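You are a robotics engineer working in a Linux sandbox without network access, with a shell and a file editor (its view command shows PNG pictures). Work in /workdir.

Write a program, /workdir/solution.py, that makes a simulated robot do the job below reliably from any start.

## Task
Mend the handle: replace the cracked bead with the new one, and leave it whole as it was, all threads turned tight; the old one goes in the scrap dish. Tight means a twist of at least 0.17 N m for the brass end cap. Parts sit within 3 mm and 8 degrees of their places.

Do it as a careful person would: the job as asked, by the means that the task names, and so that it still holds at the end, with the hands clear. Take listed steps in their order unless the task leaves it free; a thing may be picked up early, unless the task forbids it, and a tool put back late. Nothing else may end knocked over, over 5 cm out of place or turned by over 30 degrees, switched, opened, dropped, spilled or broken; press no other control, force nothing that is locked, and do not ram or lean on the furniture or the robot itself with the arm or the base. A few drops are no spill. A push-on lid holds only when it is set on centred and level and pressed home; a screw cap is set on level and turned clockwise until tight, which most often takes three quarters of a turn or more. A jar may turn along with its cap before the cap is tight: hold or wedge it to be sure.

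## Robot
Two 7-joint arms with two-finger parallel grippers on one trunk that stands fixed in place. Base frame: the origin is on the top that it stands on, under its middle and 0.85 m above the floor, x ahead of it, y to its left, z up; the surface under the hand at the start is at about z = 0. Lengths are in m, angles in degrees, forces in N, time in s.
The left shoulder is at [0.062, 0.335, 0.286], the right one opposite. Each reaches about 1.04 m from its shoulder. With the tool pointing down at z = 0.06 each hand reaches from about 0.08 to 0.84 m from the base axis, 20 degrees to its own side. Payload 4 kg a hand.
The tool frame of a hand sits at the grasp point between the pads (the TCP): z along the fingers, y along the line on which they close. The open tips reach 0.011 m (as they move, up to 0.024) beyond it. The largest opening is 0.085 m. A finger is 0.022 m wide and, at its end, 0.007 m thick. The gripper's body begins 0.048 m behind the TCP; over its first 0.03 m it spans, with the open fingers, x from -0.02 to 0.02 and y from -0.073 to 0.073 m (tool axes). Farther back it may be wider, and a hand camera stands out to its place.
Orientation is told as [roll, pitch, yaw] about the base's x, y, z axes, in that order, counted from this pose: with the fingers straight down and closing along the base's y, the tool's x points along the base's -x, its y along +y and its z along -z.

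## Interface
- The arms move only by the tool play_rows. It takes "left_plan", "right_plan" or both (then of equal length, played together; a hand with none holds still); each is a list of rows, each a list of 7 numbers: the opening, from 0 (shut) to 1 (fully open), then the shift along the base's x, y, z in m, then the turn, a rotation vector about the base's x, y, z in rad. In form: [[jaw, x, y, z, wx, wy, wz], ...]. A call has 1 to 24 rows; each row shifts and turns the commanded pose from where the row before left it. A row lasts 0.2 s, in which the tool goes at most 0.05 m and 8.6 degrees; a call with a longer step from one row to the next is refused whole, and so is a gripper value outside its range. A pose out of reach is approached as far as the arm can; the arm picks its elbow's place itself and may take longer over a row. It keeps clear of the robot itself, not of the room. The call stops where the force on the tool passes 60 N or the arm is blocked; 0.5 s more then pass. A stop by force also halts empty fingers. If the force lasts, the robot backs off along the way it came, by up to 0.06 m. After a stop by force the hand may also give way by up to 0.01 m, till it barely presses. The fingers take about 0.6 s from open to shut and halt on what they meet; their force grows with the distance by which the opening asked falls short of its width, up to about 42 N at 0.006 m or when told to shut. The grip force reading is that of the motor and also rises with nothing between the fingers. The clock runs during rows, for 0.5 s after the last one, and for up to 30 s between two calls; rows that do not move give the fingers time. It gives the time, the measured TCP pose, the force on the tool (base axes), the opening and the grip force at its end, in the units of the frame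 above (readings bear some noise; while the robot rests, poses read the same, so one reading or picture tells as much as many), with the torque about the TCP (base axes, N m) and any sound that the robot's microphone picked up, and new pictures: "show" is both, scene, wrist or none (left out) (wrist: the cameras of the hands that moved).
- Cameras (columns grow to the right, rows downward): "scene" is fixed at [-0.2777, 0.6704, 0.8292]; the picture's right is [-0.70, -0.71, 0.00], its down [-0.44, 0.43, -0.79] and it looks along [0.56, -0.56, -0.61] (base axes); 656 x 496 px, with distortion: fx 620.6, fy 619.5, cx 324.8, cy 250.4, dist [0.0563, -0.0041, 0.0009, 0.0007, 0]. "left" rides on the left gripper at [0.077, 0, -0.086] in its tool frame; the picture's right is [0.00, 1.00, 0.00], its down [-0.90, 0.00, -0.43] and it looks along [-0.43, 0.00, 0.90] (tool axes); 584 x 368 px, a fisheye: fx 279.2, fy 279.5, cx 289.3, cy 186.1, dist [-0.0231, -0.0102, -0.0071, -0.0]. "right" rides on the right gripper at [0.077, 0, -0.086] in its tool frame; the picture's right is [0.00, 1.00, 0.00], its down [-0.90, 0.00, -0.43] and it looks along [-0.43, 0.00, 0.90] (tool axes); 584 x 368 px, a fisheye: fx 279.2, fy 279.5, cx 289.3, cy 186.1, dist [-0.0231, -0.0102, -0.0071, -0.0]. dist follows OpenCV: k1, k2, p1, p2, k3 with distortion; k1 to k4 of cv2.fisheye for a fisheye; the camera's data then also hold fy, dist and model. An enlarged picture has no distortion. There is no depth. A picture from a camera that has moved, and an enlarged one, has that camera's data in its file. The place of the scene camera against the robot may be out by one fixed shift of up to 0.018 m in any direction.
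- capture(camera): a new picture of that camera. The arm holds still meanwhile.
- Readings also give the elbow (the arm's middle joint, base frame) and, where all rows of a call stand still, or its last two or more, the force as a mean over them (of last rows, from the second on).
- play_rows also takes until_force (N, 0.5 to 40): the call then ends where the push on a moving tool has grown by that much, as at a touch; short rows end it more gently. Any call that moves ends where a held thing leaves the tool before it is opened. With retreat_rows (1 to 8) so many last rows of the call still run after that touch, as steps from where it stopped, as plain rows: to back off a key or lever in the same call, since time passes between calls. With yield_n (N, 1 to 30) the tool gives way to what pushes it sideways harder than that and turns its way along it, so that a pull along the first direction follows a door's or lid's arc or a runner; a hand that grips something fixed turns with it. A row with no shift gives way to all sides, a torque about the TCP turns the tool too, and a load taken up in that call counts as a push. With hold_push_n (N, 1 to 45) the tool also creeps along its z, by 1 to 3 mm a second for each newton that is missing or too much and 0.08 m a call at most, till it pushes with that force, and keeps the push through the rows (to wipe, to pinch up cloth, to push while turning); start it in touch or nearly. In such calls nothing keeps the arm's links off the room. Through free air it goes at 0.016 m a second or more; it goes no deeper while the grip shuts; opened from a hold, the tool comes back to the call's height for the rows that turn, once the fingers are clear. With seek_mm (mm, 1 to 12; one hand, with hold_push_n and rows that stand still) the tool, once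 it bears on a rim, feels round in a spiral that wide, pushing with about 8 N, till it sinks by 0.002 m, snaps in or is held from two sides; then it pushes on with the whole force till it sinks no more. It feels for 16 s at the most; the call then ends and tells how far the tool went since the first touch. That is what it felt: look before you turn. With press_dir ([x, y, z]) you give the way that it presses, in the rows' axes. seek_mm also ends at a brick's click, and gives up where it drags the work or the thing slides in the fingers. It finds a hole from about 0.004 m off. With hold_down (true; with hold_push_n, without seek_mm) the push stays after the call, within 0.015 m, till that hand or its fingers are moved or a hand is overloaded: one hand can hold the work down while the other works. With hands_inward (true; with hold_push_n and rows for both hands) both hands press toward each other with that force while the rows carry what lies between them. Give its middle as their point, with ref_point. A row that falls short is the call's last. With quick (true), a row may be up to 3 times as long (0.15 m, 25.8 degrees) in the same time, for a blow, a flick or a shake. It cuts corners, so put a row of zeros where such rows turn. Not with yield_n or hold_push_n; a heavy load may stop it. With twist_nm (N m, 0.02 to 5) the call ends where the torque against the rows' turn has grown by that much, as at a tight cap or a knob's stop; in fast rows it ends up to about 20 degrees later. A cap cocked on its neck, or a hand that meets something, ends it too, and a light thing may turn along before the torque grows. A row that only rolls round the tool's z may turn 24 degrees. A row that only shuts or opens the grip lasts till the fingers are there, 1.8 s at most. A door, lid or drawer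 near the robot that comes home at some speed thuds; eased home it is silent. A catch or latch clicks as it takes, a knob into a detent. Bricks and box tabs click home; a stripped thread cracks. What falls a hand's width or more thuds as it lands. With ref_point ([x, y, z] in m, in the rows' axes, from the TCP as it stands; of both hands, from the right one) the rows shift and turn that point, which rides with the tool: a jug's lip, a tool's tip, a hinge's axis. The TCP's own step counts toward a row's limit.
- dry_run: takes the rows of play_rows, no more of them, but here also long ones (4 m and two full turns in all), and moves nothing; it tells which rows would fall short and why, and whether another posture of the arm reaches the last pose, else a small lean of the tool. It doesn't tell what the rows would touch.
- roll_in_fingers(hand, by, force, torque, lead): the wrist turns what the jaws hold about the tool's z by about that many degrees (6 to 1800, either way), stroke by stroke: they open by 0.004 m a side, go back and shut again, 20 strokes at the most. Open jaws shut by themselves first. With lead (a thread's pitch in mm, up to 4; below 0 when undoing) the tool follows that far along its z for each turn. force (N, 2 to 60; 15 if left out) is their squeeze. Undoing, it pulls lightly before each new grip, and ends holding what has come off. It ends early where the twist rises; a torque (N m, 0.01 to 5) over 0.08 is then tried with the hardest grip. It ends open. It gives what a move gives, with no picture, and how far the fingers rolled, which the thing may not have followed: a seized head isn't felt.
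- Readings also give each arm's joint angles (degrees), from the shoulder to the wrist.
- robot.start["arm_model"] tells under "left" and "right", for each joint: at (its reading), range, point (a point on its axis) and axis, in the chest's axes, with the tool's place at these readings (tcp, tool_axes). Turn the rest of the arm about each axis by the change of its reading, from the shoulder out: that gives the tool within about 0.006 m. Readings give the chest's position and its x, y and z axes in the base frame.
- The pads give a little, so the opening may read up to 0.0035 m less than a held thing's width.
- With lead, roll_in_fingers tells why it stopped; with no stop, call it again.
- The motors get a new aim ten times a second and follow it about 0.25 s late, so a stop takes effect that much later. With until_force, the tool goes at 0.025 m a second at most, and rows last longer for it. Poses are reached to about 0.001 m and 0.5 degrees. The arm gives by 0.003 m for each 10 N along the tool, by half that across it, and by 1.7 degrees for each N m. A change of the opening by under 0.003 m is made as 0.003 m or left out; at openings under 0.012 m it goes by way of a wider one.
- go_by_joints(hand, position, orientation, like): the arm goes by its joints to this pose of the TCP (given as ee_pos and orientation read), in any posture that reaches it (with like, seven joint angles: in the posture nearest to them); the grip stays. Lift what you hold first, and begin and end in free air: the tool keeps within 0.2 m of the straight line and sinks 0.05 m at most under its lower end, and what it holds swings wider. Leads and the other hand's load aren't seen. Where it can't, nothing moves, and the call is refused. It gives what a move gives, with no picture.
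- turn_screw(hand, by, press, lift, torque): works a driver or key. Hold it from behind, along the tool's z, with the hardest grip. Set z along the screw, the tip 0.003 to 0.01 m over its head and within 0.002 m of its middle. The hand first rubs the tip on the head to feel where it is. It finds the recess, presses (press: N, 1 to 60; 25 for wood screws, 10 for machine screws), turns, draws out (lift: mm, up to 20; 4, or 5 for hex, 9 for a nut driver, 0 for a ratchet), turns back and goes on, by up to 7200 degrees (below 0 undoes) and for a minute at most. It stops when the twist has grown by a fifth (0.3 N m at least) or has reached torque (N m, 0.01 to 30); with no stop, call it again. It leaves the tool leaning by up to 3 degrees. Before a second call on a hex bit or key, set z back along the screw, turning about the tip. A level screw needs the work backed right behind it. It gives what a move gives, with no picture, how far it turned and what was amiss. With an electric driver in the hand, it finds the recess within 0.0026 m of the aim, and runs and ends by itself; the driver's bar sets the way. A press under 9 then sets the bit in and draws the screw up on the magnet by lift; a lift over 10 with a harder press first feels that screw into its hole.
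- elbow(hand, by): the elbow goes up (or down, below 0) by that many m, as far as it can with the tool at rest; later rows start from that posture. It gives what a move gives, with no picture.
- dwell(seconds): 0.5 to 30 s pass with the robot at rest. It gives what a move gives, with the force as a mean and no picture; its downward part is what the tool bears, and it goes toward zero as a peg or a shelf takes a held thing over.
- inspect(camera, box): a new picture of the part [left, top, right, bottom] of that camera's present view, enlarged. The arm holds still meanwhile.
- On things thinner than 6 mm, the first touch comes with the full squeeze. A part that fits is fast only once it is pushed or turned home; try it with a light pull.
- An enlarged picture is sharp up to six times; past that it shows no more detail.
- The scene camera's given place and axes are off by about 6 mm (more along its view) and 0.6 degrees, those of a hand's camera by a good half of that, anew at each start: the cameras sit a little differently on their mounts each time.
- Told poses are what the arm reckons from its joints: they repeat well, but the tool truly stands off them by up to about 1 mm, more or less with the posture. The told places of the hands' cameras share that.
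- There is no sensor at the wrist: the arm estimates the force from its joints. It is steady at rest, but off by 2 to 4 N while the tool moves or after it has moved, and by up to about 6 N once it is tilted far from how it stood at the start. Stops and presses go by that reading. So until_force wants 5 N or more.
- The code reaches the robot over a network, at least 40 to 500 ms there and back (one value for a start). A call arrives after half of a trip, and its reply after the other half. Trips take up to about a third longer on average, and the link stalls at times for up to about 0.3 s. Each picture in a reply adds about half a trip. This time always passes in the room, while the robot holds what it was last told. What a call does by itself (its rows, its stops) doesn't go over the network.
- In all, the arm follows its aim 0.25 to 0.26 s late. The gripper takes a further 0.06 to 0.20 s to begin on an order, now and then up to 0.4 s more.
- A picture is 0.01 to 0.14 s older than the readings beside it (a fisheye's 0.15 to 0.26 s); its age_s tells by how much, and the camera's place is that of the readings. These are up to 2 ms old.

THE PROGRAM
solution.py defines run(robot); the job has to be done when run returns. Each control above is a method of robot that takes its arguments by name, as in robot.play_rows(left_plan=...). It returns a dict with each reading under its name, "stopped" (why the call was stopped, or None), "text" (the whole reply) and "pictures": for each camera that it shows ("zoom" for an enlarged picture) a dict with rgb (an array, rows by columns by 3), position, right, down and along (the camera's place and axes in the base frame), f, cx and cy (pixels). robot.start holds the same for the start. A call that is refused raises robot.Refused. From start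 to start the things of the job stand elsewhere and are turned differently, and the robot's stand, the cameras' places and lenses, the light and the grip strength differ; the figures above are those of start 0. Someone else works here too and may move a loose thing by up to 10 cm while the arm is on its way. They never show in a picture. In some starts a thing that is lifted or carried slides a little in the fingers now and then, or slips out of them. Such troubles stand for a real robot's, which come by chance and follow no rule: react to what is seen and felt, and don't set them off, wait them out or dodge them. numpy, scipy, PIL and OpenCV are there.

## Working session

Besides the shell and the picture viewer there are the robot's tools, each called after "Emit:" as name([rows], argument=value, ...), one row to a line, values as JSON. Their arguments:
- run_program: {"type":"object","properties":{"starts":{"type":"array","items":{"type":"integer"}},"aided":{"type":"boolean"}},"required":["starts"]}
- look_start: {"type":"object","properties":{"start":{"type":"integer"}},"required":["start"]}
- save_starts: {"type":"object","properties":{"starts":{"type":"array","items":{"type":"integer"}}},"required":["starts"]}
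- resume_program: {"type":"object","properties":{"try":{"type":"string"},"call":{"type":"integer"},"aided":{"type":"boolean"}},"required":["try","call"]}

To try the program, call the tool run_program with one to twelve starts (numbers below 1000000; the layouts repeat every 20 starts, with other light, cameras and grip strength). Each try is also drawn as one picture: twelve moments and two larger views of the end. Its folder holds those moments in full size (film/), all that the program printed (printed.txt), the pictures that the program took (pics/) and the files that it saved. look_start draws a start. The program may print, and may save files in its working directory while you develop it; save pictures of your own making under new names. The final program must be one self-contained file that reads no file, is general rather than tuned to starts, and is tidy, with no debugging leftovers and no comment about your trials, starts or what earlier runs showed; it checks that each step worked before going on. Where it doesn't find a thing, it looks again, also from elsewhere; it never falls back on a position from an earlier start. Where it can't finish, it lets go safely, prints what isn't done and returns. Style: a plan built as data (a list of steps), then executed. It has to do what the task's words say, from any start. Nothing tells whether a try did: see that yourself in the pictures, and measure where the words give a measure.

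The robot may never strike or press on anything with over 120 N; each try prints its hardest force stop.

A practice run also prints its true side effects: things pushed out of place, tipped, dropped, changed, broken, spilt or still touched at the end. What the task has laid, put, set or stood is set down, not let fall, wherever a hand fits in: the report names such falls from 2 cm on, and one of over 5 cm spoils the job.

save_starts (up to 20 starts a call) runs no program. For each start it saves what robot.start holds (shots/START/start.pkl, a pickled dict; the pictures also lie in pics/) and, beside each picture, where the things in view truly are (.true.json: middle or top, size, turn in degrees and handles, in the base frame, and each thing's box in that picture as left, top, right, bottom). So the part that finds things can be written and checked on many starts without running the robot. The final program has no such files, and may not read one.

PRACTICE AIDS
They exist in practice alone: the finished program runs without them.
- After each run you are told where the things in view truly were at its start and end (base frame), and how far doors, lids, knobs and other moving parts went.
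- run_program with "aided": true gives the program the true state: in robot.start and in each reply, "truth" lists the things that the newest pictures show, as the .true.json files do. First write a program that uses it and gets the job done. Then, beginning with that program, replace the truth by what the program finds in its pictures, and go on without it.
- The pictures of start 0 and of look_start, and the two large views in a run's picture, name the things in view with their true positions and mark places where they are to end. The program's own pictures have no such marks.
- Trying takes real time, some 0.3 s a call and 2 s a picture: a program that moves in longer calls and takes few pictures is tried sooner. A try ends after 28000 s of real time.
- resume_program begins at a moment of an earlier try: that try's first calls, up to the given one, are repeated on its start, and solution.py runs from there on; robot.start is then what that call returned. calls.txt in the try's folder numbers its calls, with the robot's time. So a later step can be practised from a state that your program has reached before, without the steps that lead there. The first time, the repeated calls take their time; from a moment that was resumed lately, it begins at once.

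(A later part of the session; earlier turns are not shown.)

```bash
cd /workdir && cat src/d_shapes.py src/e_colours.py src/f_arm.py src/g_room.py
```

```text
BEAD_CLOUD = np.concatenate([circle(r, s * h, 48) for r, h in BEAD_PROFILE for s in (1, -1)])
CAP_CLOUD = np.concatenate([*(circle(CAP_RADIUS, s * CAP_WALL / 2, 12) for s in (1, -1)), circle(0.0046, 0.0104, 12)])
TIP_CLOUD = np.concatenate([circle(r, -d, 32) for r, d in ((0.0015, 0), (ROD_RADIUS, 0.0018), (ROD_RADIUS, 0.02))])


def bead_shape(camera, pose):
    """A bead about its middle: its outline, and the rim and bore of the face that shows."""
    facing = unit(camera.origin - pose.at) @ pose.axis
    face = np.sign(facing) * BEAD_HEIGHT / 2
    edges = [silhouette(camera, pose.place(BEAD_CLOUD), 72)]
    if abs(facing) > 0.25:
        edges += [loop(pose.place(circle(r, face, n))) for r, n in ((BEAD_FACE, 48), (BEAD_BORE, 36))]
    return joined(*edges)


def tip_shape(camera, pose):
    """The end of the rod, about the middle of its top."""
    outline = silhouette(camera, pose.place(TIP_CLOUD), 100)
    return joined(kept(outline, (pose.at - outline[0]) @ pose.axis < 0.01), loop(pose.place(circle(0.0015, 0, 16))))


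def cap_shape(camera, pose):
    """The cap about the middle of its twelve-sided wall; its ring lies in the frame's xz plane."""
    eye = pose.inverse().place(camera.origin)
    points, tangents = silhouette(camera, pose.place(CAP_CLOUD), 84)
    edges = [(pose.inverse().place(points), tangents @ pose.frame)]
    corners = circle(CAP_RADIUS, 0, 12)
    for a, b in zip(corners, np.roll(corners, 1, 0)):
        outward = unit(a + b)
        for side, face in ((UP, outward + 1.44 * UP), (-UP, -UP)):
            rim = line(a, b, 9)[1:-1] + side * CAP_WALL / 2
            if min((eye - rim[0]) @ outward, (eye - rim[0]) @ face) > 0:
                edges.append((rim, np.tile(unit(b - a), (7, 1))))
    wire, along = (v[:, [0, 2, 1]] for v in loop(circle(CAP_RING_RADIUS, 0, 40)))
    wire = wire + CAP_RING_MIDDLE * UP
    across = unit(np.cross(along, eye - wire))
    edges += [kept((wire + s * CAP_RING_WIRE * across, along), wire[:, 2] > CAP_RING_MIDDLE - 0.005) for s in (1, -1)]
    edges = joined(*edges)
    off_wire = norm(np.cross(unit(edges[0] - eye)[:, None], wire - eye)).min(1)
    points, tangents = kept(edges, off_wire > 0.95 * CAP_RING_WIRE)
    return pose.place(points), tangents @ pose.frame.T


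def finger_shape(opening, sides):
    """The edges of the half-open fingertips that the hand's camera sees, about the TCP."""
    x, back, corner, tip, rubber, thick = 0.0109, -0.0147, 0.0194, 0.0228, 0.0015, 0.0066
    strokes = [((x, rubber, back + 0.001), (x, rubber, corner - 0.002), 20),
               ((x, thick, back + 0.001), (x, thick, corner - 0.002), 20),
               ((-x, 0, back + 0.002), (-x, 0, corner - 0.003), 20),
               ((x, 0.002, back), (x, 0.006, back), 10), ((x, 0.001, corner), (x, 0.006, corner), 10),
               ((-x, 0.0003, back), (-x, 0.002, back), 4),
               ((0.007, 0, tip), (-0.005, 0, tip), 10), ((0.009, 0, back), (-0.009, 0, back), 10)]
    one = joined(*((line(a, b, n) + [0, opening / 2, 0], np.tile(unit(np.subtract(b, a)), (n, 1)))
                   for a, b, n in strokes))
    points, tangents = joined(*(tuple(v * [1, side, 1] for v in one) for side in sides))
    return lambda camera, pose: (pose.place(points), tangents @ pose.frame.T)


def fit_fingers(camera, tool, opening):
    """Where the tool seems to be in a picture: both fingers are found together, then fitted singly."""
    edges, both = Edges(camera, tool.at), finger_shape(opening, (1, -1))
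    starts = [tool.moved(depth * camera.axes[2]) for depth in np.arange(-0.012, 0.013, 0.003)]
    rough = best(edges.refine(both, near, 0.005) for start in starts for near in edges.slide(both, start, 12, 1))
    left, right = (edges.refine(finger_shape(opening, [side]), rough, 0.005, start_mm=0.4) for side in (1, -1))
    return Pose((left.at + right.at) / 2, tool.frame, min(left.score, right.score))


# ---------------------------------------------------------------- finding things by their colour

def hsv(camera):
    return cv2.cvtColor(cv2.GaussianBlur(camera.rgb, (0, 0), 0.7).astype(np.float32) / 255, cv2.COLOR_RGB2HSV)


def tint(camera, part):
    """How strongly each pixel has a part's colour, from 0 to 1."""
    hue, saturation, value = cv2.split(hsv(camera))
    middle, spread = HUES[part]
    off = (hue - middle + 180) % 360 - 180
    return np.exp(-0.5 * (off / spread) ** 2) * saturation * np.clip(value / 0.15, 0, 1)


def grid(middle, reach, step):
    steps = np.arange(-reach, reach + step / 2, step)
    return middle + np.stack([*np.meshgrid(steps, steps), np.zeros((len(steps),) * 2)], -1)


def find_handle(camera, beads):
    """The foot of the upright line along which the beads' colours follow each other."""
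    feet = grid(np.array([0.35, 0.0, 0.0]), 0.75, 0.003)
    sides = feet + unit((camera.origin - feet) * FLAT) * 0.012 + 0.004 * UP
    match = np.exp(np.mean([np.log(0.03 + camera.sample(tint(camera, bead), sides + seat_height(i) * UP))
                            for i, bead in enumerate(beads)], 0))
    match = cv2.GaussianBlur(match, (0, 0), 1.3)
    return Pose(feet.reshape(-1, 3)[np.argmax(match)], np.eye(3), float(match.max()))


def find_blobs(camera, image, middle, reach, radius, count=1):
    """The places, level with and around middle, where bright patches of this radius lie."""
    places = grid(middle, reach, radius / 4)
    inside = [camera.sample(image, places + v @ camera.axes) for v in circle(0.55 * radius, 0, 6)]
    around = [camera.sample(image, places + v @ camera.axes) for v in circle(1.7 * radius, 0, 10)]
    contrast = cv2.GaussianBlur(np.mean(inside, 0) - np.quantile(around, 0.7, axis=0).astype(np.float32), (0, 0), 1)
    found = []
    for _ in range(count):
        peak = np.unravel_index(np.argmax(contrast), contrast.shape)
        found.append(Pose(places[peak], np.eye(3), float(contrast[peak])))
        contrast[norm(places - places[peak]) < 2 * radius] = -1
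    return found


def find_rectangle(camera, image, near, half):
    """The level rectangle near a point whose border best parts an image's bright from its dark."""
    corners = np.array([[1, 1, 0], [-1, 1, 0], [-1, -1, 0], [1, -1, 0]])
    border = np.concatenate([line(a, b, 17)[1:-1] for a, b in zip(corners, np.roll(corners, 1, 0))])
    middles = grid(near, 0.012, 0.002).reshape(-1, 1, 3)
    found = []
    for yaw in range(180):
        frame = turn(UP, yaw)
        points = [middles + (border * np.append(half + grow, 0)) @ frame.T for grow in (-0.006, -0.002, 0.002, 0.006)]
        values = [camera.sample(image, p) for p in points]
        contrast = np.nan_to_num((values[0] + values[1] - values[2] - values[3]) / 2 * camera.shows(points[3])).mean(1)
        found.append(Pose(middles[np.argmax(contrast), 0], frame, float(contrast.max())))
    return best(found)


def greyness(camera):
    """How grey each pixel is; not a number on and near the dark ones, such as the hand's."""
    _, saturation, value = cv2.split(hsv(camera))
    return np.where(cv2.erode(value, np.ones((9, 9))) > 0.25, 1 - saturation, np.nan).astype(np.float32)


# ---------------------------------------------------------------- one arm with its hand and camera

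FULL_OPENING, OPEN, NARROW, SHUT = 0.085, 0.042, 0.036, 0.0
BRISK, STEADY, SLOW, CREEP = 0.035, 0.02, 0.012, 0.002    # metres per row
TOUCH = 6                                                 # N
SWINGS = (0, -15, 15, -30, 30)                            # of the elbow, from its highest place


class Arm:
    def __init__(self, robot, hand):
        self.robot, self.hand = robot, hand
        self.jaw = 1.0
        self.note(robot.start)
        self.lens = Camera(robot.start["pictures"][hand])
        self.eye = self.tool.inverse() @ Pose(self.lens.origin, self.lens.axes.T)
        model = robot.start["arm_model"][hand]
        chain = np.array([*(model["point"][i] for i in (1, 3, 5)), model["tcp"]])
        self.shoulder = robot.start["chest position"] + chain[0] @ robot.start["chest axes"]
        self.upper_arm, self.forearm, self.hand_length = norm(np.diff(chain, axis=0))

    def note(self, reply):
        turned = Rotation.from_euler("xyz", reply[f"{self.hand}_orientation"], degrees=True).as_matrix()
        self.tool = Pose(np.array(reply[f"{self.hand}_ee_pos"], float), turned @ tool_frame(180, 0))
        self.opening = reply[f"{self.hand}_opening"]
        self.elbow_height = reply[f"{self.hand}_elbow"][2]
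        self.hand_roll = reply[f"{self.hand}_joint angles"][6]
        return reply

    def rows(self, poses, pace, degrees=8.0):
        """Rows from the measured pose through the poses, with a rest at each."""
        rows, here = [], self.tool
        for pose in poses:
            step = np.append(pose.at - here.at, turn_between(here.frame, pose.frame))
            count = int(max(norm(step[:3]) / pace, np.degrees(norm(step[3:])) / degrees)) + 1
            rows += [[self.jaw, *(step / count).tolist()]] * count + self.still(1)
            here = pose
        return rows

    def still(self, count):
        return [[self.jaw, 0, 0, 0, 0, 0, 0]] * count

    def play(self, rows, **options):
        """Play rows and tell why they stopped early, if they did."""
        for first in range(0, len(rows), 24):
            plan = {f"{self.hand}_plan": rows[first:first + 24]}
            stopped = self.note(self.robot.play_rows(**plan, **options))["stopped"]
            if stopped:
                return stopped
        return None

    def move(self, *poses, pace=BRISK):
        stopped = self.play(self.rows(poses, pace) + self.still(1))
        if stopped or norm(self.tool.at - poses[-1].at) > 0.008:
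            raise Trouble(stopped or "the hand did not get where it was sent")

    def feel(self, pose, pace=CREEP, force=TOUCH):
        """Go toward a pose as far as the way is free, and tell whether something was met."""
        return self.play(self.rows([pose], pace), until_force=force) is not None

    def seek(self):
        """Bear down lightly and feel round until what is held sinks."""
        self.play(self.still(3), hold_push_n=TOUCH, press_dir=[0, 0, -1], seek_mm=3)

    def set_jaws(self, opening):
        self.jaw = opening / FULL_OPENING
        self.play(self.still(1))

    def roll(self, **options):
        """Turn what is between the fingers; tells how far they rolled and why they stopped."""
        reply = self.note(self.robot.roll_in_fingers(hand=self.hand, **options))
        return abs(reply["fingers rolled"]), reply["stopped"] or ""

    def keep_elbow_high(self):
        drop = (self.shoulder + self.posture(self.tool, 0)[1])[2] - self.elbow_height
        if drop > 0.02:
            self.note(self.robot.elbow(hand=self.hand, by=min(drop, 0.4)))

    def park(self):
        """Draw the hand up and back to its own shoulder."""
        swing = turn_onto((self.tool.at - self.shoulder) * FLAT, [1, 0, 0])
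        rest = Pose(self.shoulder + [0.26, 0, 0.22], swing @ self.tool.frame)
        self.play(self.rows([self.tool.at_height(rest.at[2])], BRISK))
        self.move(rest)

    def verdict(self, poses):
        """What a dry run says of the way through these poses."""
        return self.robot.dry_run(**{f"{self.hand}_plan": self.rows(poses, 4.0, 360.0)})["text"]

    def reaches(self, poses):
        return "fall short" not in self.verdict(poses)

    def has_posture_for(self, pose):
        verdict = self.verdict([pose])
        return "fall short" not in verdict or "another posture" in verdict

    def go_by_joints(self, pose):
        """Go to a pose in the posture that has the elbow high and the wrist unwound."""
        wrist, elbow, _ = self.posture(pose, 0)
        like = [angle_about(UP, wrist * FLAT, [1, 0, 0]), 90 - angle(elbow, wrist * FLAT), 0, *self.ease(pose)[1]]
        orientation = Rotation.from_matrix(pose.frame @ tool_frame(180, 0)).as_euler("xyz", degrees=True)
        self.note(self.robot.go_by_joints(hand=self.hand, position=pose.at.tolist(),
                                          orientation=orientation.tolist(), like=np.array(like).tolist()))

    def view(self):
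        return Camera(self.robot.capture(camera=self.hand)["pictures"][self.hand], self.tool.place(self.eye.at))

    def zoom(self, point, half):
        """An enlarged picture of a square, 2 * half wide, around a point."""
        point = self.lens.origin + (self.tool @ self.eye).inverse().place(point) @ self.lens.axes
        reach = min(half * self.lens.scale(point), self.lens.size[1] / 2)
        middle = np.clip(self.lens.project(point), reach, self.lens.size - reach)
        box = np.round([*(middle - reach), *(middle + reach)]).astype(int).tolist()
        return Camera(self.robot.inspect(camera=self.hand, box=box)["pictures"]["zoom"], self.tool.place(self.eye.at))

    def calibrate(self):
        """Find how the camera really sits on the hand, from where it sees the half-open fingers."""
        self.set_jaws(OPEN)
        self.play(self.still(2))
        seen = fit_fingers(self.zoom(self.tool.at, 0.042), self.tool, self.opening)
        if seen.score > 0.6:
            self.eye = self.eye.moved((self.tool.at - seen.at) @ self.tool.frame)
        return seen.score > 0.6

    def wrist(self, tools):
        return tools.at - self.hand_length * tools.axis

    def posture(self, tools, swing):
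        """For tool poses: the wrist, the elbow and the elbow's axis, about the shoulder.

        The elbow is taken to be swung sideways from its highest place by so many degrees.
        """
        wrist = self.wrist(tools) - self.shoulder
        out, span = unit(wrist), norm(wrist)[..., None]
        level = unit(np.cross(UP, out))
        hinge = np.cos(np.radians(swing)) * level + np.sin(np.radians(swing)) * np.cross(out, level)
        along = np.clip((self.upper_arm ** 2 - self.forearm ** 2 + span ** 2) / (2 * span), 0, self.upper_arm)
        return wrist, along * out + np.sqrt(self.upper_arm ** 2 - along ** 2) * np.cross(out, hinge), hinge

    def joints(self, tools, swing):
        """For tool poses: the elbow's bend, the forearm's twist, the wrist's bend and the hand's roll."""
        wrist, elbow, hinge = self.posture(tools, swing)
        forearm = unit(wrist - elbow)
        wrist_hinge = unit(np.cross(forearm, tools.axis))
        return np.stack([angle(elbow, forearm), angle_about(forearm, hinge, wrist_hinge), angle(forearm, tools.axis),
                         angle_about(tools.axis, wrist_hinge, -tools.frame[..., 1])], -1)

    def ease(self, tools):
        """For tool poses: the strain and the joints of the easiest posture.

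        The strain is near 0 in the middle of the joints' ranges, and 1 or more where one of them ends
        or where the wrist is nearly straight, which makes the elbow wander.
        """
        joints = np.array([self.joints(tools, swing) for swing in SWINGS])
        share = (joints - [80, 0, 65, 0]) / [58, 150, 46, 168]
        strain = (np.sum(0.15 * share ** 2 + share ** 12, -1).T + (np.array(SWINGS) / 45) ** 2).T
        straight = (np.maximum(30 - joints[0, ..., 2], 0) / 8) ** 2
        return strain.min(0) + straight, np.take_along_axis(joints, np.argmin(strain, 0)[None, ..., None], 0)[0]

    def links(self, tools, swing):
        """For tool poses: points along the upper arm and the forearm."""
        wrist, elbow, _ = self.posture(tools, swing)
        return self.shoulder + np.concatenate([line(0 * elbow, elbow, 5), line(elbow, wrist, 7)]).swapaxes(0, 1)


# ---------------------------------------------------------------- the room that the hand has

CLEAR_RADIUS, CLUTTER_TOP = 0.37, 0.42    # farther from the vice, other things may stand on the bench
ARM_RADIUS = 0.05


@dataclass
class Prism:
    """An upright obstacle: a rectangle grown by a radius, or a wall along its border."""
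    pose: Pose
    half: tuple
    radius: float
    low: float
    high: float
    hollow: bool = False

    def beside(self, points):
        """The level distance from the rectangle's border, below 0 inside it."""
        over = np.abs(((points - self.pose.at) @ self.pose.frame)[..., :2]) - self.half
        return norm(np.maximum(over, 0)) + np.minimum(over.max(-1), 0)

    def distance(self, points):
        beside = self.beside(points)
        beside = (np.abs(beside) if self.hollow else beside) - self.radius
        above = np.maximum(points[..., 2] - self.high, self.low - points[..., 2])
        return np.hypot(np.maximum(beside, 0), np.maximum(above, 0)) + np.minimum(np.maximum(beside, above), 0)


def post(at, radius, high):
    return Prism(Pose(np.array([at[0], at[1], 0.0]), np.eye(3)), (0, 0), radius, -1, high)


FIXTURES = [post((0, 0), 3, 0), post((0, 0), 0.048, 0.04), post((0, 0), 0.024, 0.8),    # bench, trunk
            Prism(Pose(np.array([-0.015, 0, 0]), np.eye(3)), (0.085, 0.027), 0, 0.04, 0.11),
            post((0.06, 0.33), 0.05, 0.35), post((0.06, -0.33), 0.05, 0.35)]            # the arms' columns


def hand_balls(opening):
    """The hand as balls about the TCP: x, y, z, radius and the room that each likes to have."""
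    y = opening / 2
    side = [(x, y + 0.0035, z, 0.0035, 0.003) for x in (-0.0075, 0.0075) for z in (0.0175, 0.008, -0.002, -0.011)]
    side += [(x, y + 0.0035, 0.0208, 0.0035, 0.003) for x in (-0.003, 0.003)]
    side += [(0, y + 0.015, -0.022, 0.014, 0.008), (0, y + 0.021, -0.042, 0.017, 0.01), (0, 0.048, -0.07, 0.02, 0.012),
             (0, 0.017, -0.07, 0.022, 0.012), (0.058, 0.027, -0.152, 0.024, 0.02)]
    middle = [(0.081, 0, -0.098, 0.025, 0.015), (0.05, 0, -0.11, 0.018, 0.015), (-0.04, 0, -0.098, 0.024, 0.015)]
    middle += [(0, 0, z, 0.04, 0.025) for z in (-0.115, -0.145, -0.18, -0.22, -0.265)] + [(0, 0, -0.31, 0.052, 0.03)]
    return np.concatenate([side, np.array(side) * [1, -1, 1, 1, 1], middle])


def stacked(poses):
    return Pose(np.array([pose.at for pose in poses]), np.array([pose.frame for pose in poses]))


class Room:
    """What is known of where things are."""

    def __init__(self):
        self.rod = self.board = self.dish = None
        self.threaded = [*HANDLE, CAP]
        self.loose = {}
        self.taken = []           # spots where something unseen was in the way
        self.board_doubt = 0.0    # how far inside the board's border the fingertips may feel their way

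    def knows(self, part):
        return part in self.threaded or part in self.loose

    def forget(self, part):
        self.threaded = [other for other in self.threaded if other != part]
        self.loose.pop(part, None)

    def board_prism(self):
        return Prism(self.board, BOARD_HALF, -self.board_doubt, -1, BOARD_TOP)

    def in_dish(self, point):
        return np.abs(self.dish.inverse().place(point)[:2]).max() < DISH_HALF - 0.006

    def level(self, point):
        """The height of what lies under a point: the bench, the board or the dish's floor."""
        if self.in_dish(point):
            return BOARD_TOP * (self.board_prism().beside(self.dish.at) < 0) + DISH_FLOOR
        return BOARD_TOP * (self.board_prism().beside(point) < 0)

    def rested(self, part, pose):
        """Where a part comes to rest when it is let go just above the bench."""
        frame = pose.frame if is_lying(pose) else turn_onto(pose.axis, np.sign(pose.axis[2]) * UP) @ pose.frame
        return Pose(pose.at, frame).at_height(self.level(pose.at) + middle_height(part, is_lying(pose)))

    def obstacles(self, target):
        """All that the hand must keep off, which the target part is not."""
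        found = [*FIXTURES, post(self.rod.at, ROD_RADIUS, ROD_TOP)]
        below = self.threaded[:self.threaded.index(target)] if target in self.threaded else self.threaded
        found.append(post(self.rod.at, BEAD_RADIUS, seat_height(len(below) - 1) + 0.026 * (CAP in below)))
        if self.board:
            found += [self.board_prism(), Prism(Pose(self.rod.at, self.board.frame), VICE_HALF, 0, -1, VICE_TOP)]
            floor = self.level(self.dish.at)
            found += [Prism(self.dish, (DISH_HALF - 0.002,) * 2, 0.003, -1, floor - DISH_FLOOR + DISH_RIM, hollow=True),
                      Prism(self.dish, (DISH_HALF,) * 2, 0, -1, floor)]
        for part, pose in self.loose.items():
            if part != target:
                found.append(post(pose.at, 0.016, pose.at[2] + (0.03 if part == CAP else BEAD_RADIUS)))
        return found

    def free_spots(self):
        """Places on the board where a part can wait, away from everything else."""
        spots = self.board.place(grid(np.zeros(3), 0.207, 0.023).reshape(-1, 3))
        gaps = [prism.distance(spots + 0.006 * UP) - 0.035 for prism in self.obstacles(None) if prism.high > 0.015]
        gaps += [norm((spots - pose.at) * FLAT) - (0.07 if part == NEW else 0.045) for part, pose in self.loose.items()]
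        gaps += [norm((spots - point) * FLAT) - 0.06 for point in self.taken]
        gaps += [-self.board_prism().beside(spots) - 0.016, norm((spots - self.dish.at) * FLAT) - 0.08]
        return spots[np.min(gaps, 0) > 0]

    def dish_spots(self):
        """Free places on the dish's floor: its middle, or else those around it."""
        middle = self.dish.at_height(self.level(self.dish.at)).at
        spots = [middle, *(middle + circle(0.006, 0, 6))]
        if any(self.in_dish(pose.at) for pose in self.loose.values()):
            spots = middle + circle(0.02, 0, 12)
        return [spot for spot in spots if all(norm((spot - pose.at) * FLAT) > 0.03 for pose in self.loose.values())]

    def trespass(self, centres, radii):
        """How far each ball reaches in among the things that may stand around the working place."""
        beyond = norm((centres - self.rod.at) * FLAT) + radii - CLEAR_RADIUS
        return np.minimum(beyond, CLUTTER_TOP + radii - centres[..., 2])

    def hand_costs(self, tools, opening, target):
        """For each tool pose: how tight it is (0 with room to spare, 1 at a touch), and its trespass."""
        balls = hand_balls(opening)
        centres = tools.at[:, None] + np.einsum("nij,kj->nki", tools.frame, balls[:, :3])
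        gap = np.min([prism.distance(centres) for prism in self.obstacles(target)], 0) - balls[:, 3]
        return np.maximum([1 - gap / balls[:, 4], self.trespass(centres, balls[:, 3])], 0).max(-1)

    def arm_costs(self, arm, tools):
        """The same for the arm's links, however the elbow may swing.

        They may also use the lane from the shoulder to the vice, and stray from it rather to the
        outside than toward the trunk, before which other work may stand.
        """
        links = np.concatenate([arm.links(tools, swing) for swing in SWINGS], 1)
        gap = post(self.rod.at, BEAD_RADIUS, CAP_SEAT + 0.03).distance(links) - ARM_RADIUS
        across = unit(np.cross(UP, self.rod.at - arm.shoulder))
        inward = (links - arm.shoulder) @ across * np.sign(-arm.shoulder @ across)
        risk = np.minimum(self.trespass(links, ARM_RADIUS), np.abs(inward) - 0.02) * np.where(inward > 0, 1.2, 0.2)
        return np.maximum([1 - gap / 0.05, risk], 0).max(-1)
```

```bash
cd /workdir && cat src/h_pilot.py src/i_eyes.py
```

```text
# ---------------------------------------------------------------- choosing poses and ways

TRAVEL_HEIGHT = 0.30
WORKING_LEANS = (50, 55, 60, 65)    # of the fingers against a bead's bore, so that the rod passes the hand
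HEADINGS = range(0, 360, 10)


def raised(tool):
    return tool.moved(np.maximum(TRAVEL_HEIGHT - tool.at[..., 2:], 0) * UP)


def bench_way(tool):
    """The way in to a pose on the bench: by one to look from and one just above it."""
    over = tool.moved(0.015 * UP)
    return [over.moved(-0.08 * tool.axis), over, tool]


def rod_way(tool):
    return [raised(tool), tool]


def grip_point(part, frame):
    """Where a part should lie between the pads, so that their lowest corner stays off the bench."""
    return np.array([0, 0, 0.0115]) - (0.0095 if part == CAP else 0.0065) * unit(frame[2] * [1, 0, 1])


def grasps(part, pose, lean):
    """Tool poses that take a part across its axis, with the fingers at a given lean to that axis."""
    ends = [pose.axis] if part == CAP else [pose.axis, -pose.axis]
    about_axis = np.array([tool_frame(heading, lean) for heading in HEADINGS])
    frames = [frame for end in ends for frame in frame_along(end) @ about_axis if frame[2, 2] < -0.35]
    return [Pose(pose.at - frame @ grip_point(part, frame), frame) for frame in frames]


def holding(grip, frame, at, axis=UP):
    """The tool pose, turned least from a frame, that has the held part at a point and along an axis."""
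    frame = turn_onto(frame @ grip.axis, axis) @ frame
    return Pose(at - frame @ grip.at, frame)


def all_round(tool, point, headings=HEADINGS):
    """A tool pose, swung about the upright through a point."""
    return [Pose(point + swing @ (tool.at - point), swing @ tool.frame) for swing in (turn(UP, h) for h in headings)]


def placings(part, grip, frame, spots, tilt):
    """Tool poses that rest a held part on any of the spots, or as near above as the fingertips allow.

    The part is tilted from upright by so many degrees, in the sense that brings the fingers upright.
    """
    upright = holding(grip, frame, np.zeros(3))
    tool = Pose(np.zeros(3), turn(np.cross(upright.axis, -UP), tilt)) @ upright
    tips = np.array([ball for ball in hand_balls(OPEN) if ball[2] > 0])
    lowest = min(np.min(tool.place(tips[:, :3])[:, 2] - tips[:, 3]) - 0.0015,
                 np.min((tool @ grip).place(CAP_CLOUD if part == CAP else BEAD_CLOUD)[:, 2]))
    return [swung.moved(spot - lowest * UP) for swung in all_round(tool, np.zeros(3), HEADINGS[::2]) for spot in spots]


class Pilot:
    """Takes one arm through the room."""

    def __init__(self, arm, room):
        self.arm, self.room = arm, room
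        self.chosen = None    # the tool pose last made for
        self.shunned = []     # the wrist's places in poses that led to trouble

    def costs(self, options, way, target, opening=OPEN):
        """How awkward each tool pose is, with its way in; infinite where the hand would touch something."""
        stops = way(stacked(options))
        stops = [raised(stops[0]), *stops]
        samples = [a.moved((b.at - a.at) * share) for a, b in zip(stops, stops[1:]) for share in (0.4, 0.7, 1.0)]
        tight, risk = np.max([*(self.room.hand_costs(tools, opening, target) for tools in samples),
                              self.room.arm_costs(self.arm, stops[-1])], 0)
        strain = np.max([self.arm.ease(tools)[0] for tools in stops], 0)
        distance = norm((stops[-1].at - self.arm.tool.at) * FLAT)
        twist = angle(stops[0].axis, self.arm.tool.axis) + np.abs(self.arm.ease(stops[0])[1][:, 3] - self.arm.hand_roll)
        shame = sum(norm(self.arm.wrist(stops[-1]) - wrist) < 0.08 for wrist in self.shunned)
        cost = strain + 3 * tight ** 2 + risk / 0.02 + distance / 0.4 + twist / 150 + 2 * shame
        return np.where(tight < 1.15, cost, np.inf)

    def shun(self):
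        """Prefer other poses to the last chosen one from now on."""
        if self.chosen:
            self.shunned.append(self.arm.wrist(self.chosen))
            self.chosen = None

    def approach(self, options, way, target=None, extra=0.0, opening=OPEN):
        """Bring the hand over the way in to the easiest of these tool poses; gives that pose, or None."""
        if not options:
            return None
        costs, tools = self.costs(options, way, target, opening) + extra, stacked(options)
        for _ in range(8):
            if costs.min() > 30:
                break
            tool = self.chosen = options[np.argmin(costs)]
            if self.arm.has_posture_for(tool) and self.travel(way(tool)[0]) and self.arm.reaches(way(tool)):
                return tool
            costs += 16 * (norm(tools.at - tool.at) + 0.1 * norm(turn_between(tool.frame, tools.frame)) < 0.06)
        return None

    def legs(self, first, last):
        """A way in short legs: the fingers tip over directly, and roll in the sense that the wrist allows."""
        tip, tip_axis = angle(first.axis, last.axis), np.cross(first.axis, last.axis)
        least = angle_about(last.axis, turn(tip_axis, tip) @ first.frame[:, 0], last.frame[:, 0])

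        def way(roll, count):
            return [Pose(first.at + share * (last.at - first.at),
                         turn(tip_axis, share * tip) @ first.frame @ turn(UP, share * roll))
                    for share in np.linspace(0, 1, count + 1)]

        wrist = np.unwrap(self.arm.joints(stacked(way(least, 24)), 0)[:, 3], period=360)
        missing = self.arm.ease(last)[1][3] - (self.arm.hand_roll + wrist[-1] - wrist[0])
        roll = least + 360 * round(missing / 360)
        return way(roll, int(np.hypot(tip, roll) / 50) + 1)[1:]

    def travel(self, goal):
        """Get over a goal with the elbow high, above the handle's top unless the goal is close by."""
        arm = self.arm
        if norm((goal.at - arm.tool.at) * FLAT) < 0.025 and norm(turn_between(arm.tool.frame, goal.frame)) < 0.3:
            return True
        if arm.tool.at[2] < TRAVEL_HEIGHT - 0.005:
            arm.move(raised(arm.tool))
        for pose in self.legs(arm.tool, raised(goal)):
            if not arm.reaches([pose]):
                return self.detour(raised(goal))
            arm.move(pose)
            arm.keep_elbow_high()
        return True

    def detour(self, goal):
        """Let the arm find its own way, which may sag, and so begins and ends higher."""
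        self.arm.play(self.arm.rows([self.arm.tool.at_height(TRAVEL_HEIGHT + 0.06)], BRISK))
        try:
            self.arm.go_by_joints(goal.at_height(TRAVEL_HEIGHT + 0.06))
        except self.arm.robot.Refused:
            return False
        return True

    def vantage(self, point, leans, used=()):
        """Go where the hand's camera looks straight at a point, from another side than the used ones."""
        options = []
        for frame in (tool_frame(heading, lean) for heading in HEADINGS for lean in leans):
            eye, along = frame @ self.arm.eye.at, frame @ self.arm.eye.axis
            distance = (TRAVEL_HEIGHT + 0.02 + eye[2] - point[2]) / -along[2]
            if all(norm(turn_between(frame, other.frame)) > 0.8 for other in used):
                options.append(Pose(point - distance * along - eye, frame))
        tool = self.approach(options, lambda tools: [tools])
        if tool:
            self.arm.move(tool)
        return tool


# ---------------------------------------------------------------- recognising the parts

WELL_FITTED = 0.75


def resting_frames(part):
    """The ways in which a part may rest on the bench, the upright one first."""
    if part == CAP:
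        fallen = [turn([0, 1, 0], tilt) @ turn(UP, spin) for tilt, spin in ((95, 0), (90, 90), (112, 90))]
        return [np.eye(3), *(turn(UP, yaw) @ frame for frame in fallen for yaw in range(0, 360, 20))]
    return [np.eye(3), *(turn(UP, yaw) @ turn([0, 1, 0], 90) for yaw in range(0, 180, 15)),
            *(turn(UP, yaw) @ turn([0, 1, 0], 45) for yaw in range(0, 360, 45))]


def is_lying(pose):
    return abs(pose.axis[2]) < 0.7


def middle_height(part, lying=False):
    """How high above the bench the middle of a resting part is."""
    if part == CAP:
        return CAP_RADIUS if lying else CAP_WALL / 2
    return BEAD_RADIUS if lying else BEAD_HEIGHT / 2


def cracked_share(camera, bead):
    """How much of the side of a bead that faces the camera lies on thin dark lines."""
    barrel = bead.place(np.concatenate([circle(0.0131, h, 120) for h in np.linspace(-0.006, 0.006, 9)]))
    barrel = barrel[angle(barrel - bead.at, camera.origin - bead.at) < 65]
    light = cv2.GaussianBlur(camera.rgb[..., 0].astype(np.float32), (0, 0), 0.8)
    width = int(0.003 * camera.scale(bead.at)) | 1
    filled = cv2.morphologyEx(light, cv2.MORPH_CLOSE, np.ones((width, width)))
    return np.mean(camera.sample(light / (filled + 1), barrel) < 0.6) if len(barrel) else 0.0


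def has_colour(camera, part, pose):
    return np.median(camera.sample(tint(camera, part), pose.at + circle(0.008, 0, 16) @ camera.axes)) > 0.13


def fit_part(camera, part, guesses, reach_mm, spread, swing):
    """The part's pose near the first of the guesses that fits well, else the best; None if none fits."""
    edges, shape, fits = Edges(camera, guesses[0].at), cap_shape if part == CAP else bead_shape, []
    swing = (swing, swing, 8 * (part == CAP))
    for guess in guesses:
        fit = best(edges.refine(shape, start, spread, swing) for start in edges.slide(shape, guess, reach_mm, 2))
        if part == CAP:
            spun = best(edges.scored(shape, Pose(fit.at, fit.frame @ turn(UP, spin)), 3) for spin in range(-90, 90, 6))
            fit = best([fit, edges.refine(shape, spun, spread, swing)])
        fits.append(fit)
        if fit.score > WELL_FITTED:
            break
    return best(fits) if best(fits).score > (0.55 if part == CAP else 0.45) else None


def fit_fallen(camera, part, near):
    """A part that rests within two centimetres of a point, whichever way up."""
    blob = find_blobs(camera, tint(camera, part), near, 0.022, BEAD_RADIUS)[0]
    if blob.score < 0.1:
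        return None
    guesses = [Pose(blob.at - 0.004 * (part == CAP) * frame[:, 2], frame) for frame in resting_frames(part)]
    fit = fit_part(camera, part, guesses, 9 if part == CAP else 4, 0.004, 8)
    return fit if fit and fit.score > 0.55 and has_colour(camera, part, fit) else None


def fit_held(camera, part, expected, across):
    """A part in the fingers, which may have slid, or turned about the line across them."""
    guesses = [Pose(expected.at, turn(across, tilt) @ expected.frame) for tilt in (0, 15, -15, 30, -30, 50, -50)]
    return fit_part(camera, part, guesses, 10, 0.003, 5)


def fit_tip(camera, near):
    edges = Edges(camera, near)
    starts = edges.slide(tip_shape, Pose(near, np.eye(3)), 3)
    return best(edges.refine(tip_shape, start, (0.001, 0.001, 0.0001), start_mm=0.4) for start in starts)


def without(camera, image, points):
    """An image with the known parts at these points blanked out."""
    for point in points:
        if camera.shows(point):
            cv2.circle(image, np.int32(camera.project(point)).tolist(), int(0.017 * camera.scale(point)), 0, -1)
    return image


class Lookout:
    """Finds things with the cameras and keeps the room's record of them."""

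    def __init__(self, pilot):
        self.pilot, self.arm, self.room = pilot, pilot.arm, pilot.room

    def views(self, points, leans=(25, 40)):
        """Pictures from the hand's camera: of each point in turn, then of each from other sides."""
        sides = [[] for _ in points]
        for point, used in [*zip(points, sides)] * 3:
            tool = self.pilot.vantage(point, leans, used)
            if tool:
                used.append(tool)
                yield self.arm.view()

    def handle_views(self):
        return self.views([self.room.rod.at + 0.1 * UP], (45, 55))

    def find_board(self):
        room = self.room
        for camera in self.handle_views():
            rod = find_handle(camera, HANDLE)
            board = find_rectangle(camera, greyness(camera), rod.at + BOARD_TOP * UP, BOARD_HALF)
            if rod.score > 0.2 and board.score > 0.04:
                room.rod, room.board = rod, board
                return
        raise Trouble("the handle on its board is not to be seen")

    def find_rod(self):
        """Tell whether the beads on the rod show in their order, and follow the rod if it has been moved."""
        room = self.room
        for camera in self.handle_views():
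            rod = find_handle(camera, [part for part in room.threaded if part != CAP])
            moved = norm(rod.at - room.rod.at)
            if rod.score > 0.2 and moved < 0.12:
                room.rod = rod if moved > 0.02 else room.rod
                return True
        return False

    def find_dish(self):
        room = self.room
        for camera in self.views([room.dish.at, *(room.rod.at + circle(0.17, 0.02, 3))]):
            red = tint(camera, DISH)
            blob = find_blobs(camera, red, room.rod.at + (BOARD_TOP + 0.012) * UP, 0.33, DISH_HALF)[0]
            dish = find_rectangle(camera, red, blob.at, np.full(2, DISH_HALF))
            if dish.score > 0.3:
                room.dish = dish
                return
        raise Trouble("the scrap dish is not to be seen")

    def settle(self, camera, part, pose):
        """Record a loose part, set level and onto what lies under it if the picture allows that."""
        rested = self.room.rested(part, pose)
        if abs(pose.axis[2]) > 0.98:
            pose.frame = rested.frame
        if norm(rested.at - pose.at) < 0.0015 + 0.15 * norm(pose.at - camera.origin) ** 2:
            pose.at = camera.on_level(camera.project(pose.at), rested.at[2])
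        self.room.loose[part] = pose
        return pose

    def confirm(self, part):
        """Correct the record of a loose part by a close look, or strike it out."""
        known = self.room.loose.pop(part)
        camera = self.arm.zoom(known.at, 0.038)
        pose = fit_part(camera, part, [known], 5, 0.004, 8)
        if pose is None or pose.score < WELL_FITTED:
            pose = best([pose, fit_fallen(camera, part, known.at)])
        if pose is None:
            raise Trouble(f"the {part} is not where it was thought to be")
        return self.settle(camera, part, pose)

    def on_rod(self, part, height, expected=True):
        """The pose of a part that sits on the rod at a given height, or None."""
        at, is_cap = self.room.rod.at + height * UP, part == CAP
        camera = self.arm.zoom(at + 0.003 * UP, 0.035 if is_cap else 0.024)
        pose = fit_part(camera, part, [Pose(at, np.eye(3))], 9 if is_cap else 5, (0.003, 0.003, 0.001), 1)
        if pose and abs(pose.at[2] - height) < 0.006 and (expected or has_colour(camera, part, pose)):
            return pose
        return None

    def search(self, part):
        """Look for a part: from where the hand is, on the rod, and then all around the handle."""
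        room = self.room
        if self.spot(self.arm.view(), part) or self.spot_on_rod(part):
            return
        scene = Camera(self.arm.robot.capture(camera="scene")["pictures"]["scene"])
        points = [hint.at for hint in self.hints(scene, part) if hint.score > 0.38]
        if not any(self.spot(camera, part) for camera in self.views([*points, *(room.rod.at + circle(0.13, 0.016, 4))])):
            raise Trouble(f"the {part} is nowhere to be seen")

    def hints(self, camera, part):
        """Where a picture has patches of a part's colour that are not other, known parts."""
        room = self.room
        known = [pose.at for pose in room.loose.values()]
        known += [room.rod.at + seat_height(i) * UP for i in np.arange(0, len(room.threaded) - 0.5, 0.5)]
        image = without(camera, tint(camera, part), known)
        blobs = find_blobs(camera, image, room.rod.at + 0.016 * UP, 0.45, BEAD_RADIUS, 3)
        return [blob for blob in blobs if blob.score > 0.15 and norm(blob.at - room.rod.at) < 0.45]

    def spot(self, view, part):
        """Look closer at a view's hints; the two like-coloured beads are told apart by the cracks."""
        for hint in self.hints(view, part):
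            camera = self.arm.zoom(hint.at, 0.038)
            on_vice = view.on_level(view.project(hint.at), VICE_TOP + BEAD_HEIGHT / 2)
            places = [hint.at, on_vice] if norm((on_vice - self.room.rod.at) * FLAT) < 0.07 else [hint.at]
            pose = best(fit_fallen(camera, part, place) for place in places)
            if pose and (part not in (CRACKED, NEW) or (cracked_share(camera, pose) > 0.012) == (part == CRACKED)):
                self.settle(camera, part, pose)
                return True
        return False

    def spot_on_rod(self, part):
        """A part that got away over the rod may have slid down it, or hang on its thread."""
        room = self.room
        if CAP in room.threaded or not self.pilot.vantage(room.rod.at + LEDGE * UP, (55, 65)):
            return False
        caught = part != CAP and self.on_rod(part, LEDGE + BEAD_HEIGHT / 2, expected=False)
        seat = CAP_SEAT + THREAD_LENGTH / 2 if part == CAP else seat_height(len(room.threaded))
        if caught:
            room.loose[part] = caught
        elif self.on_rod(part, seat, expected=False):
            room.threaded.append(part)
        return room.knows(part)
```

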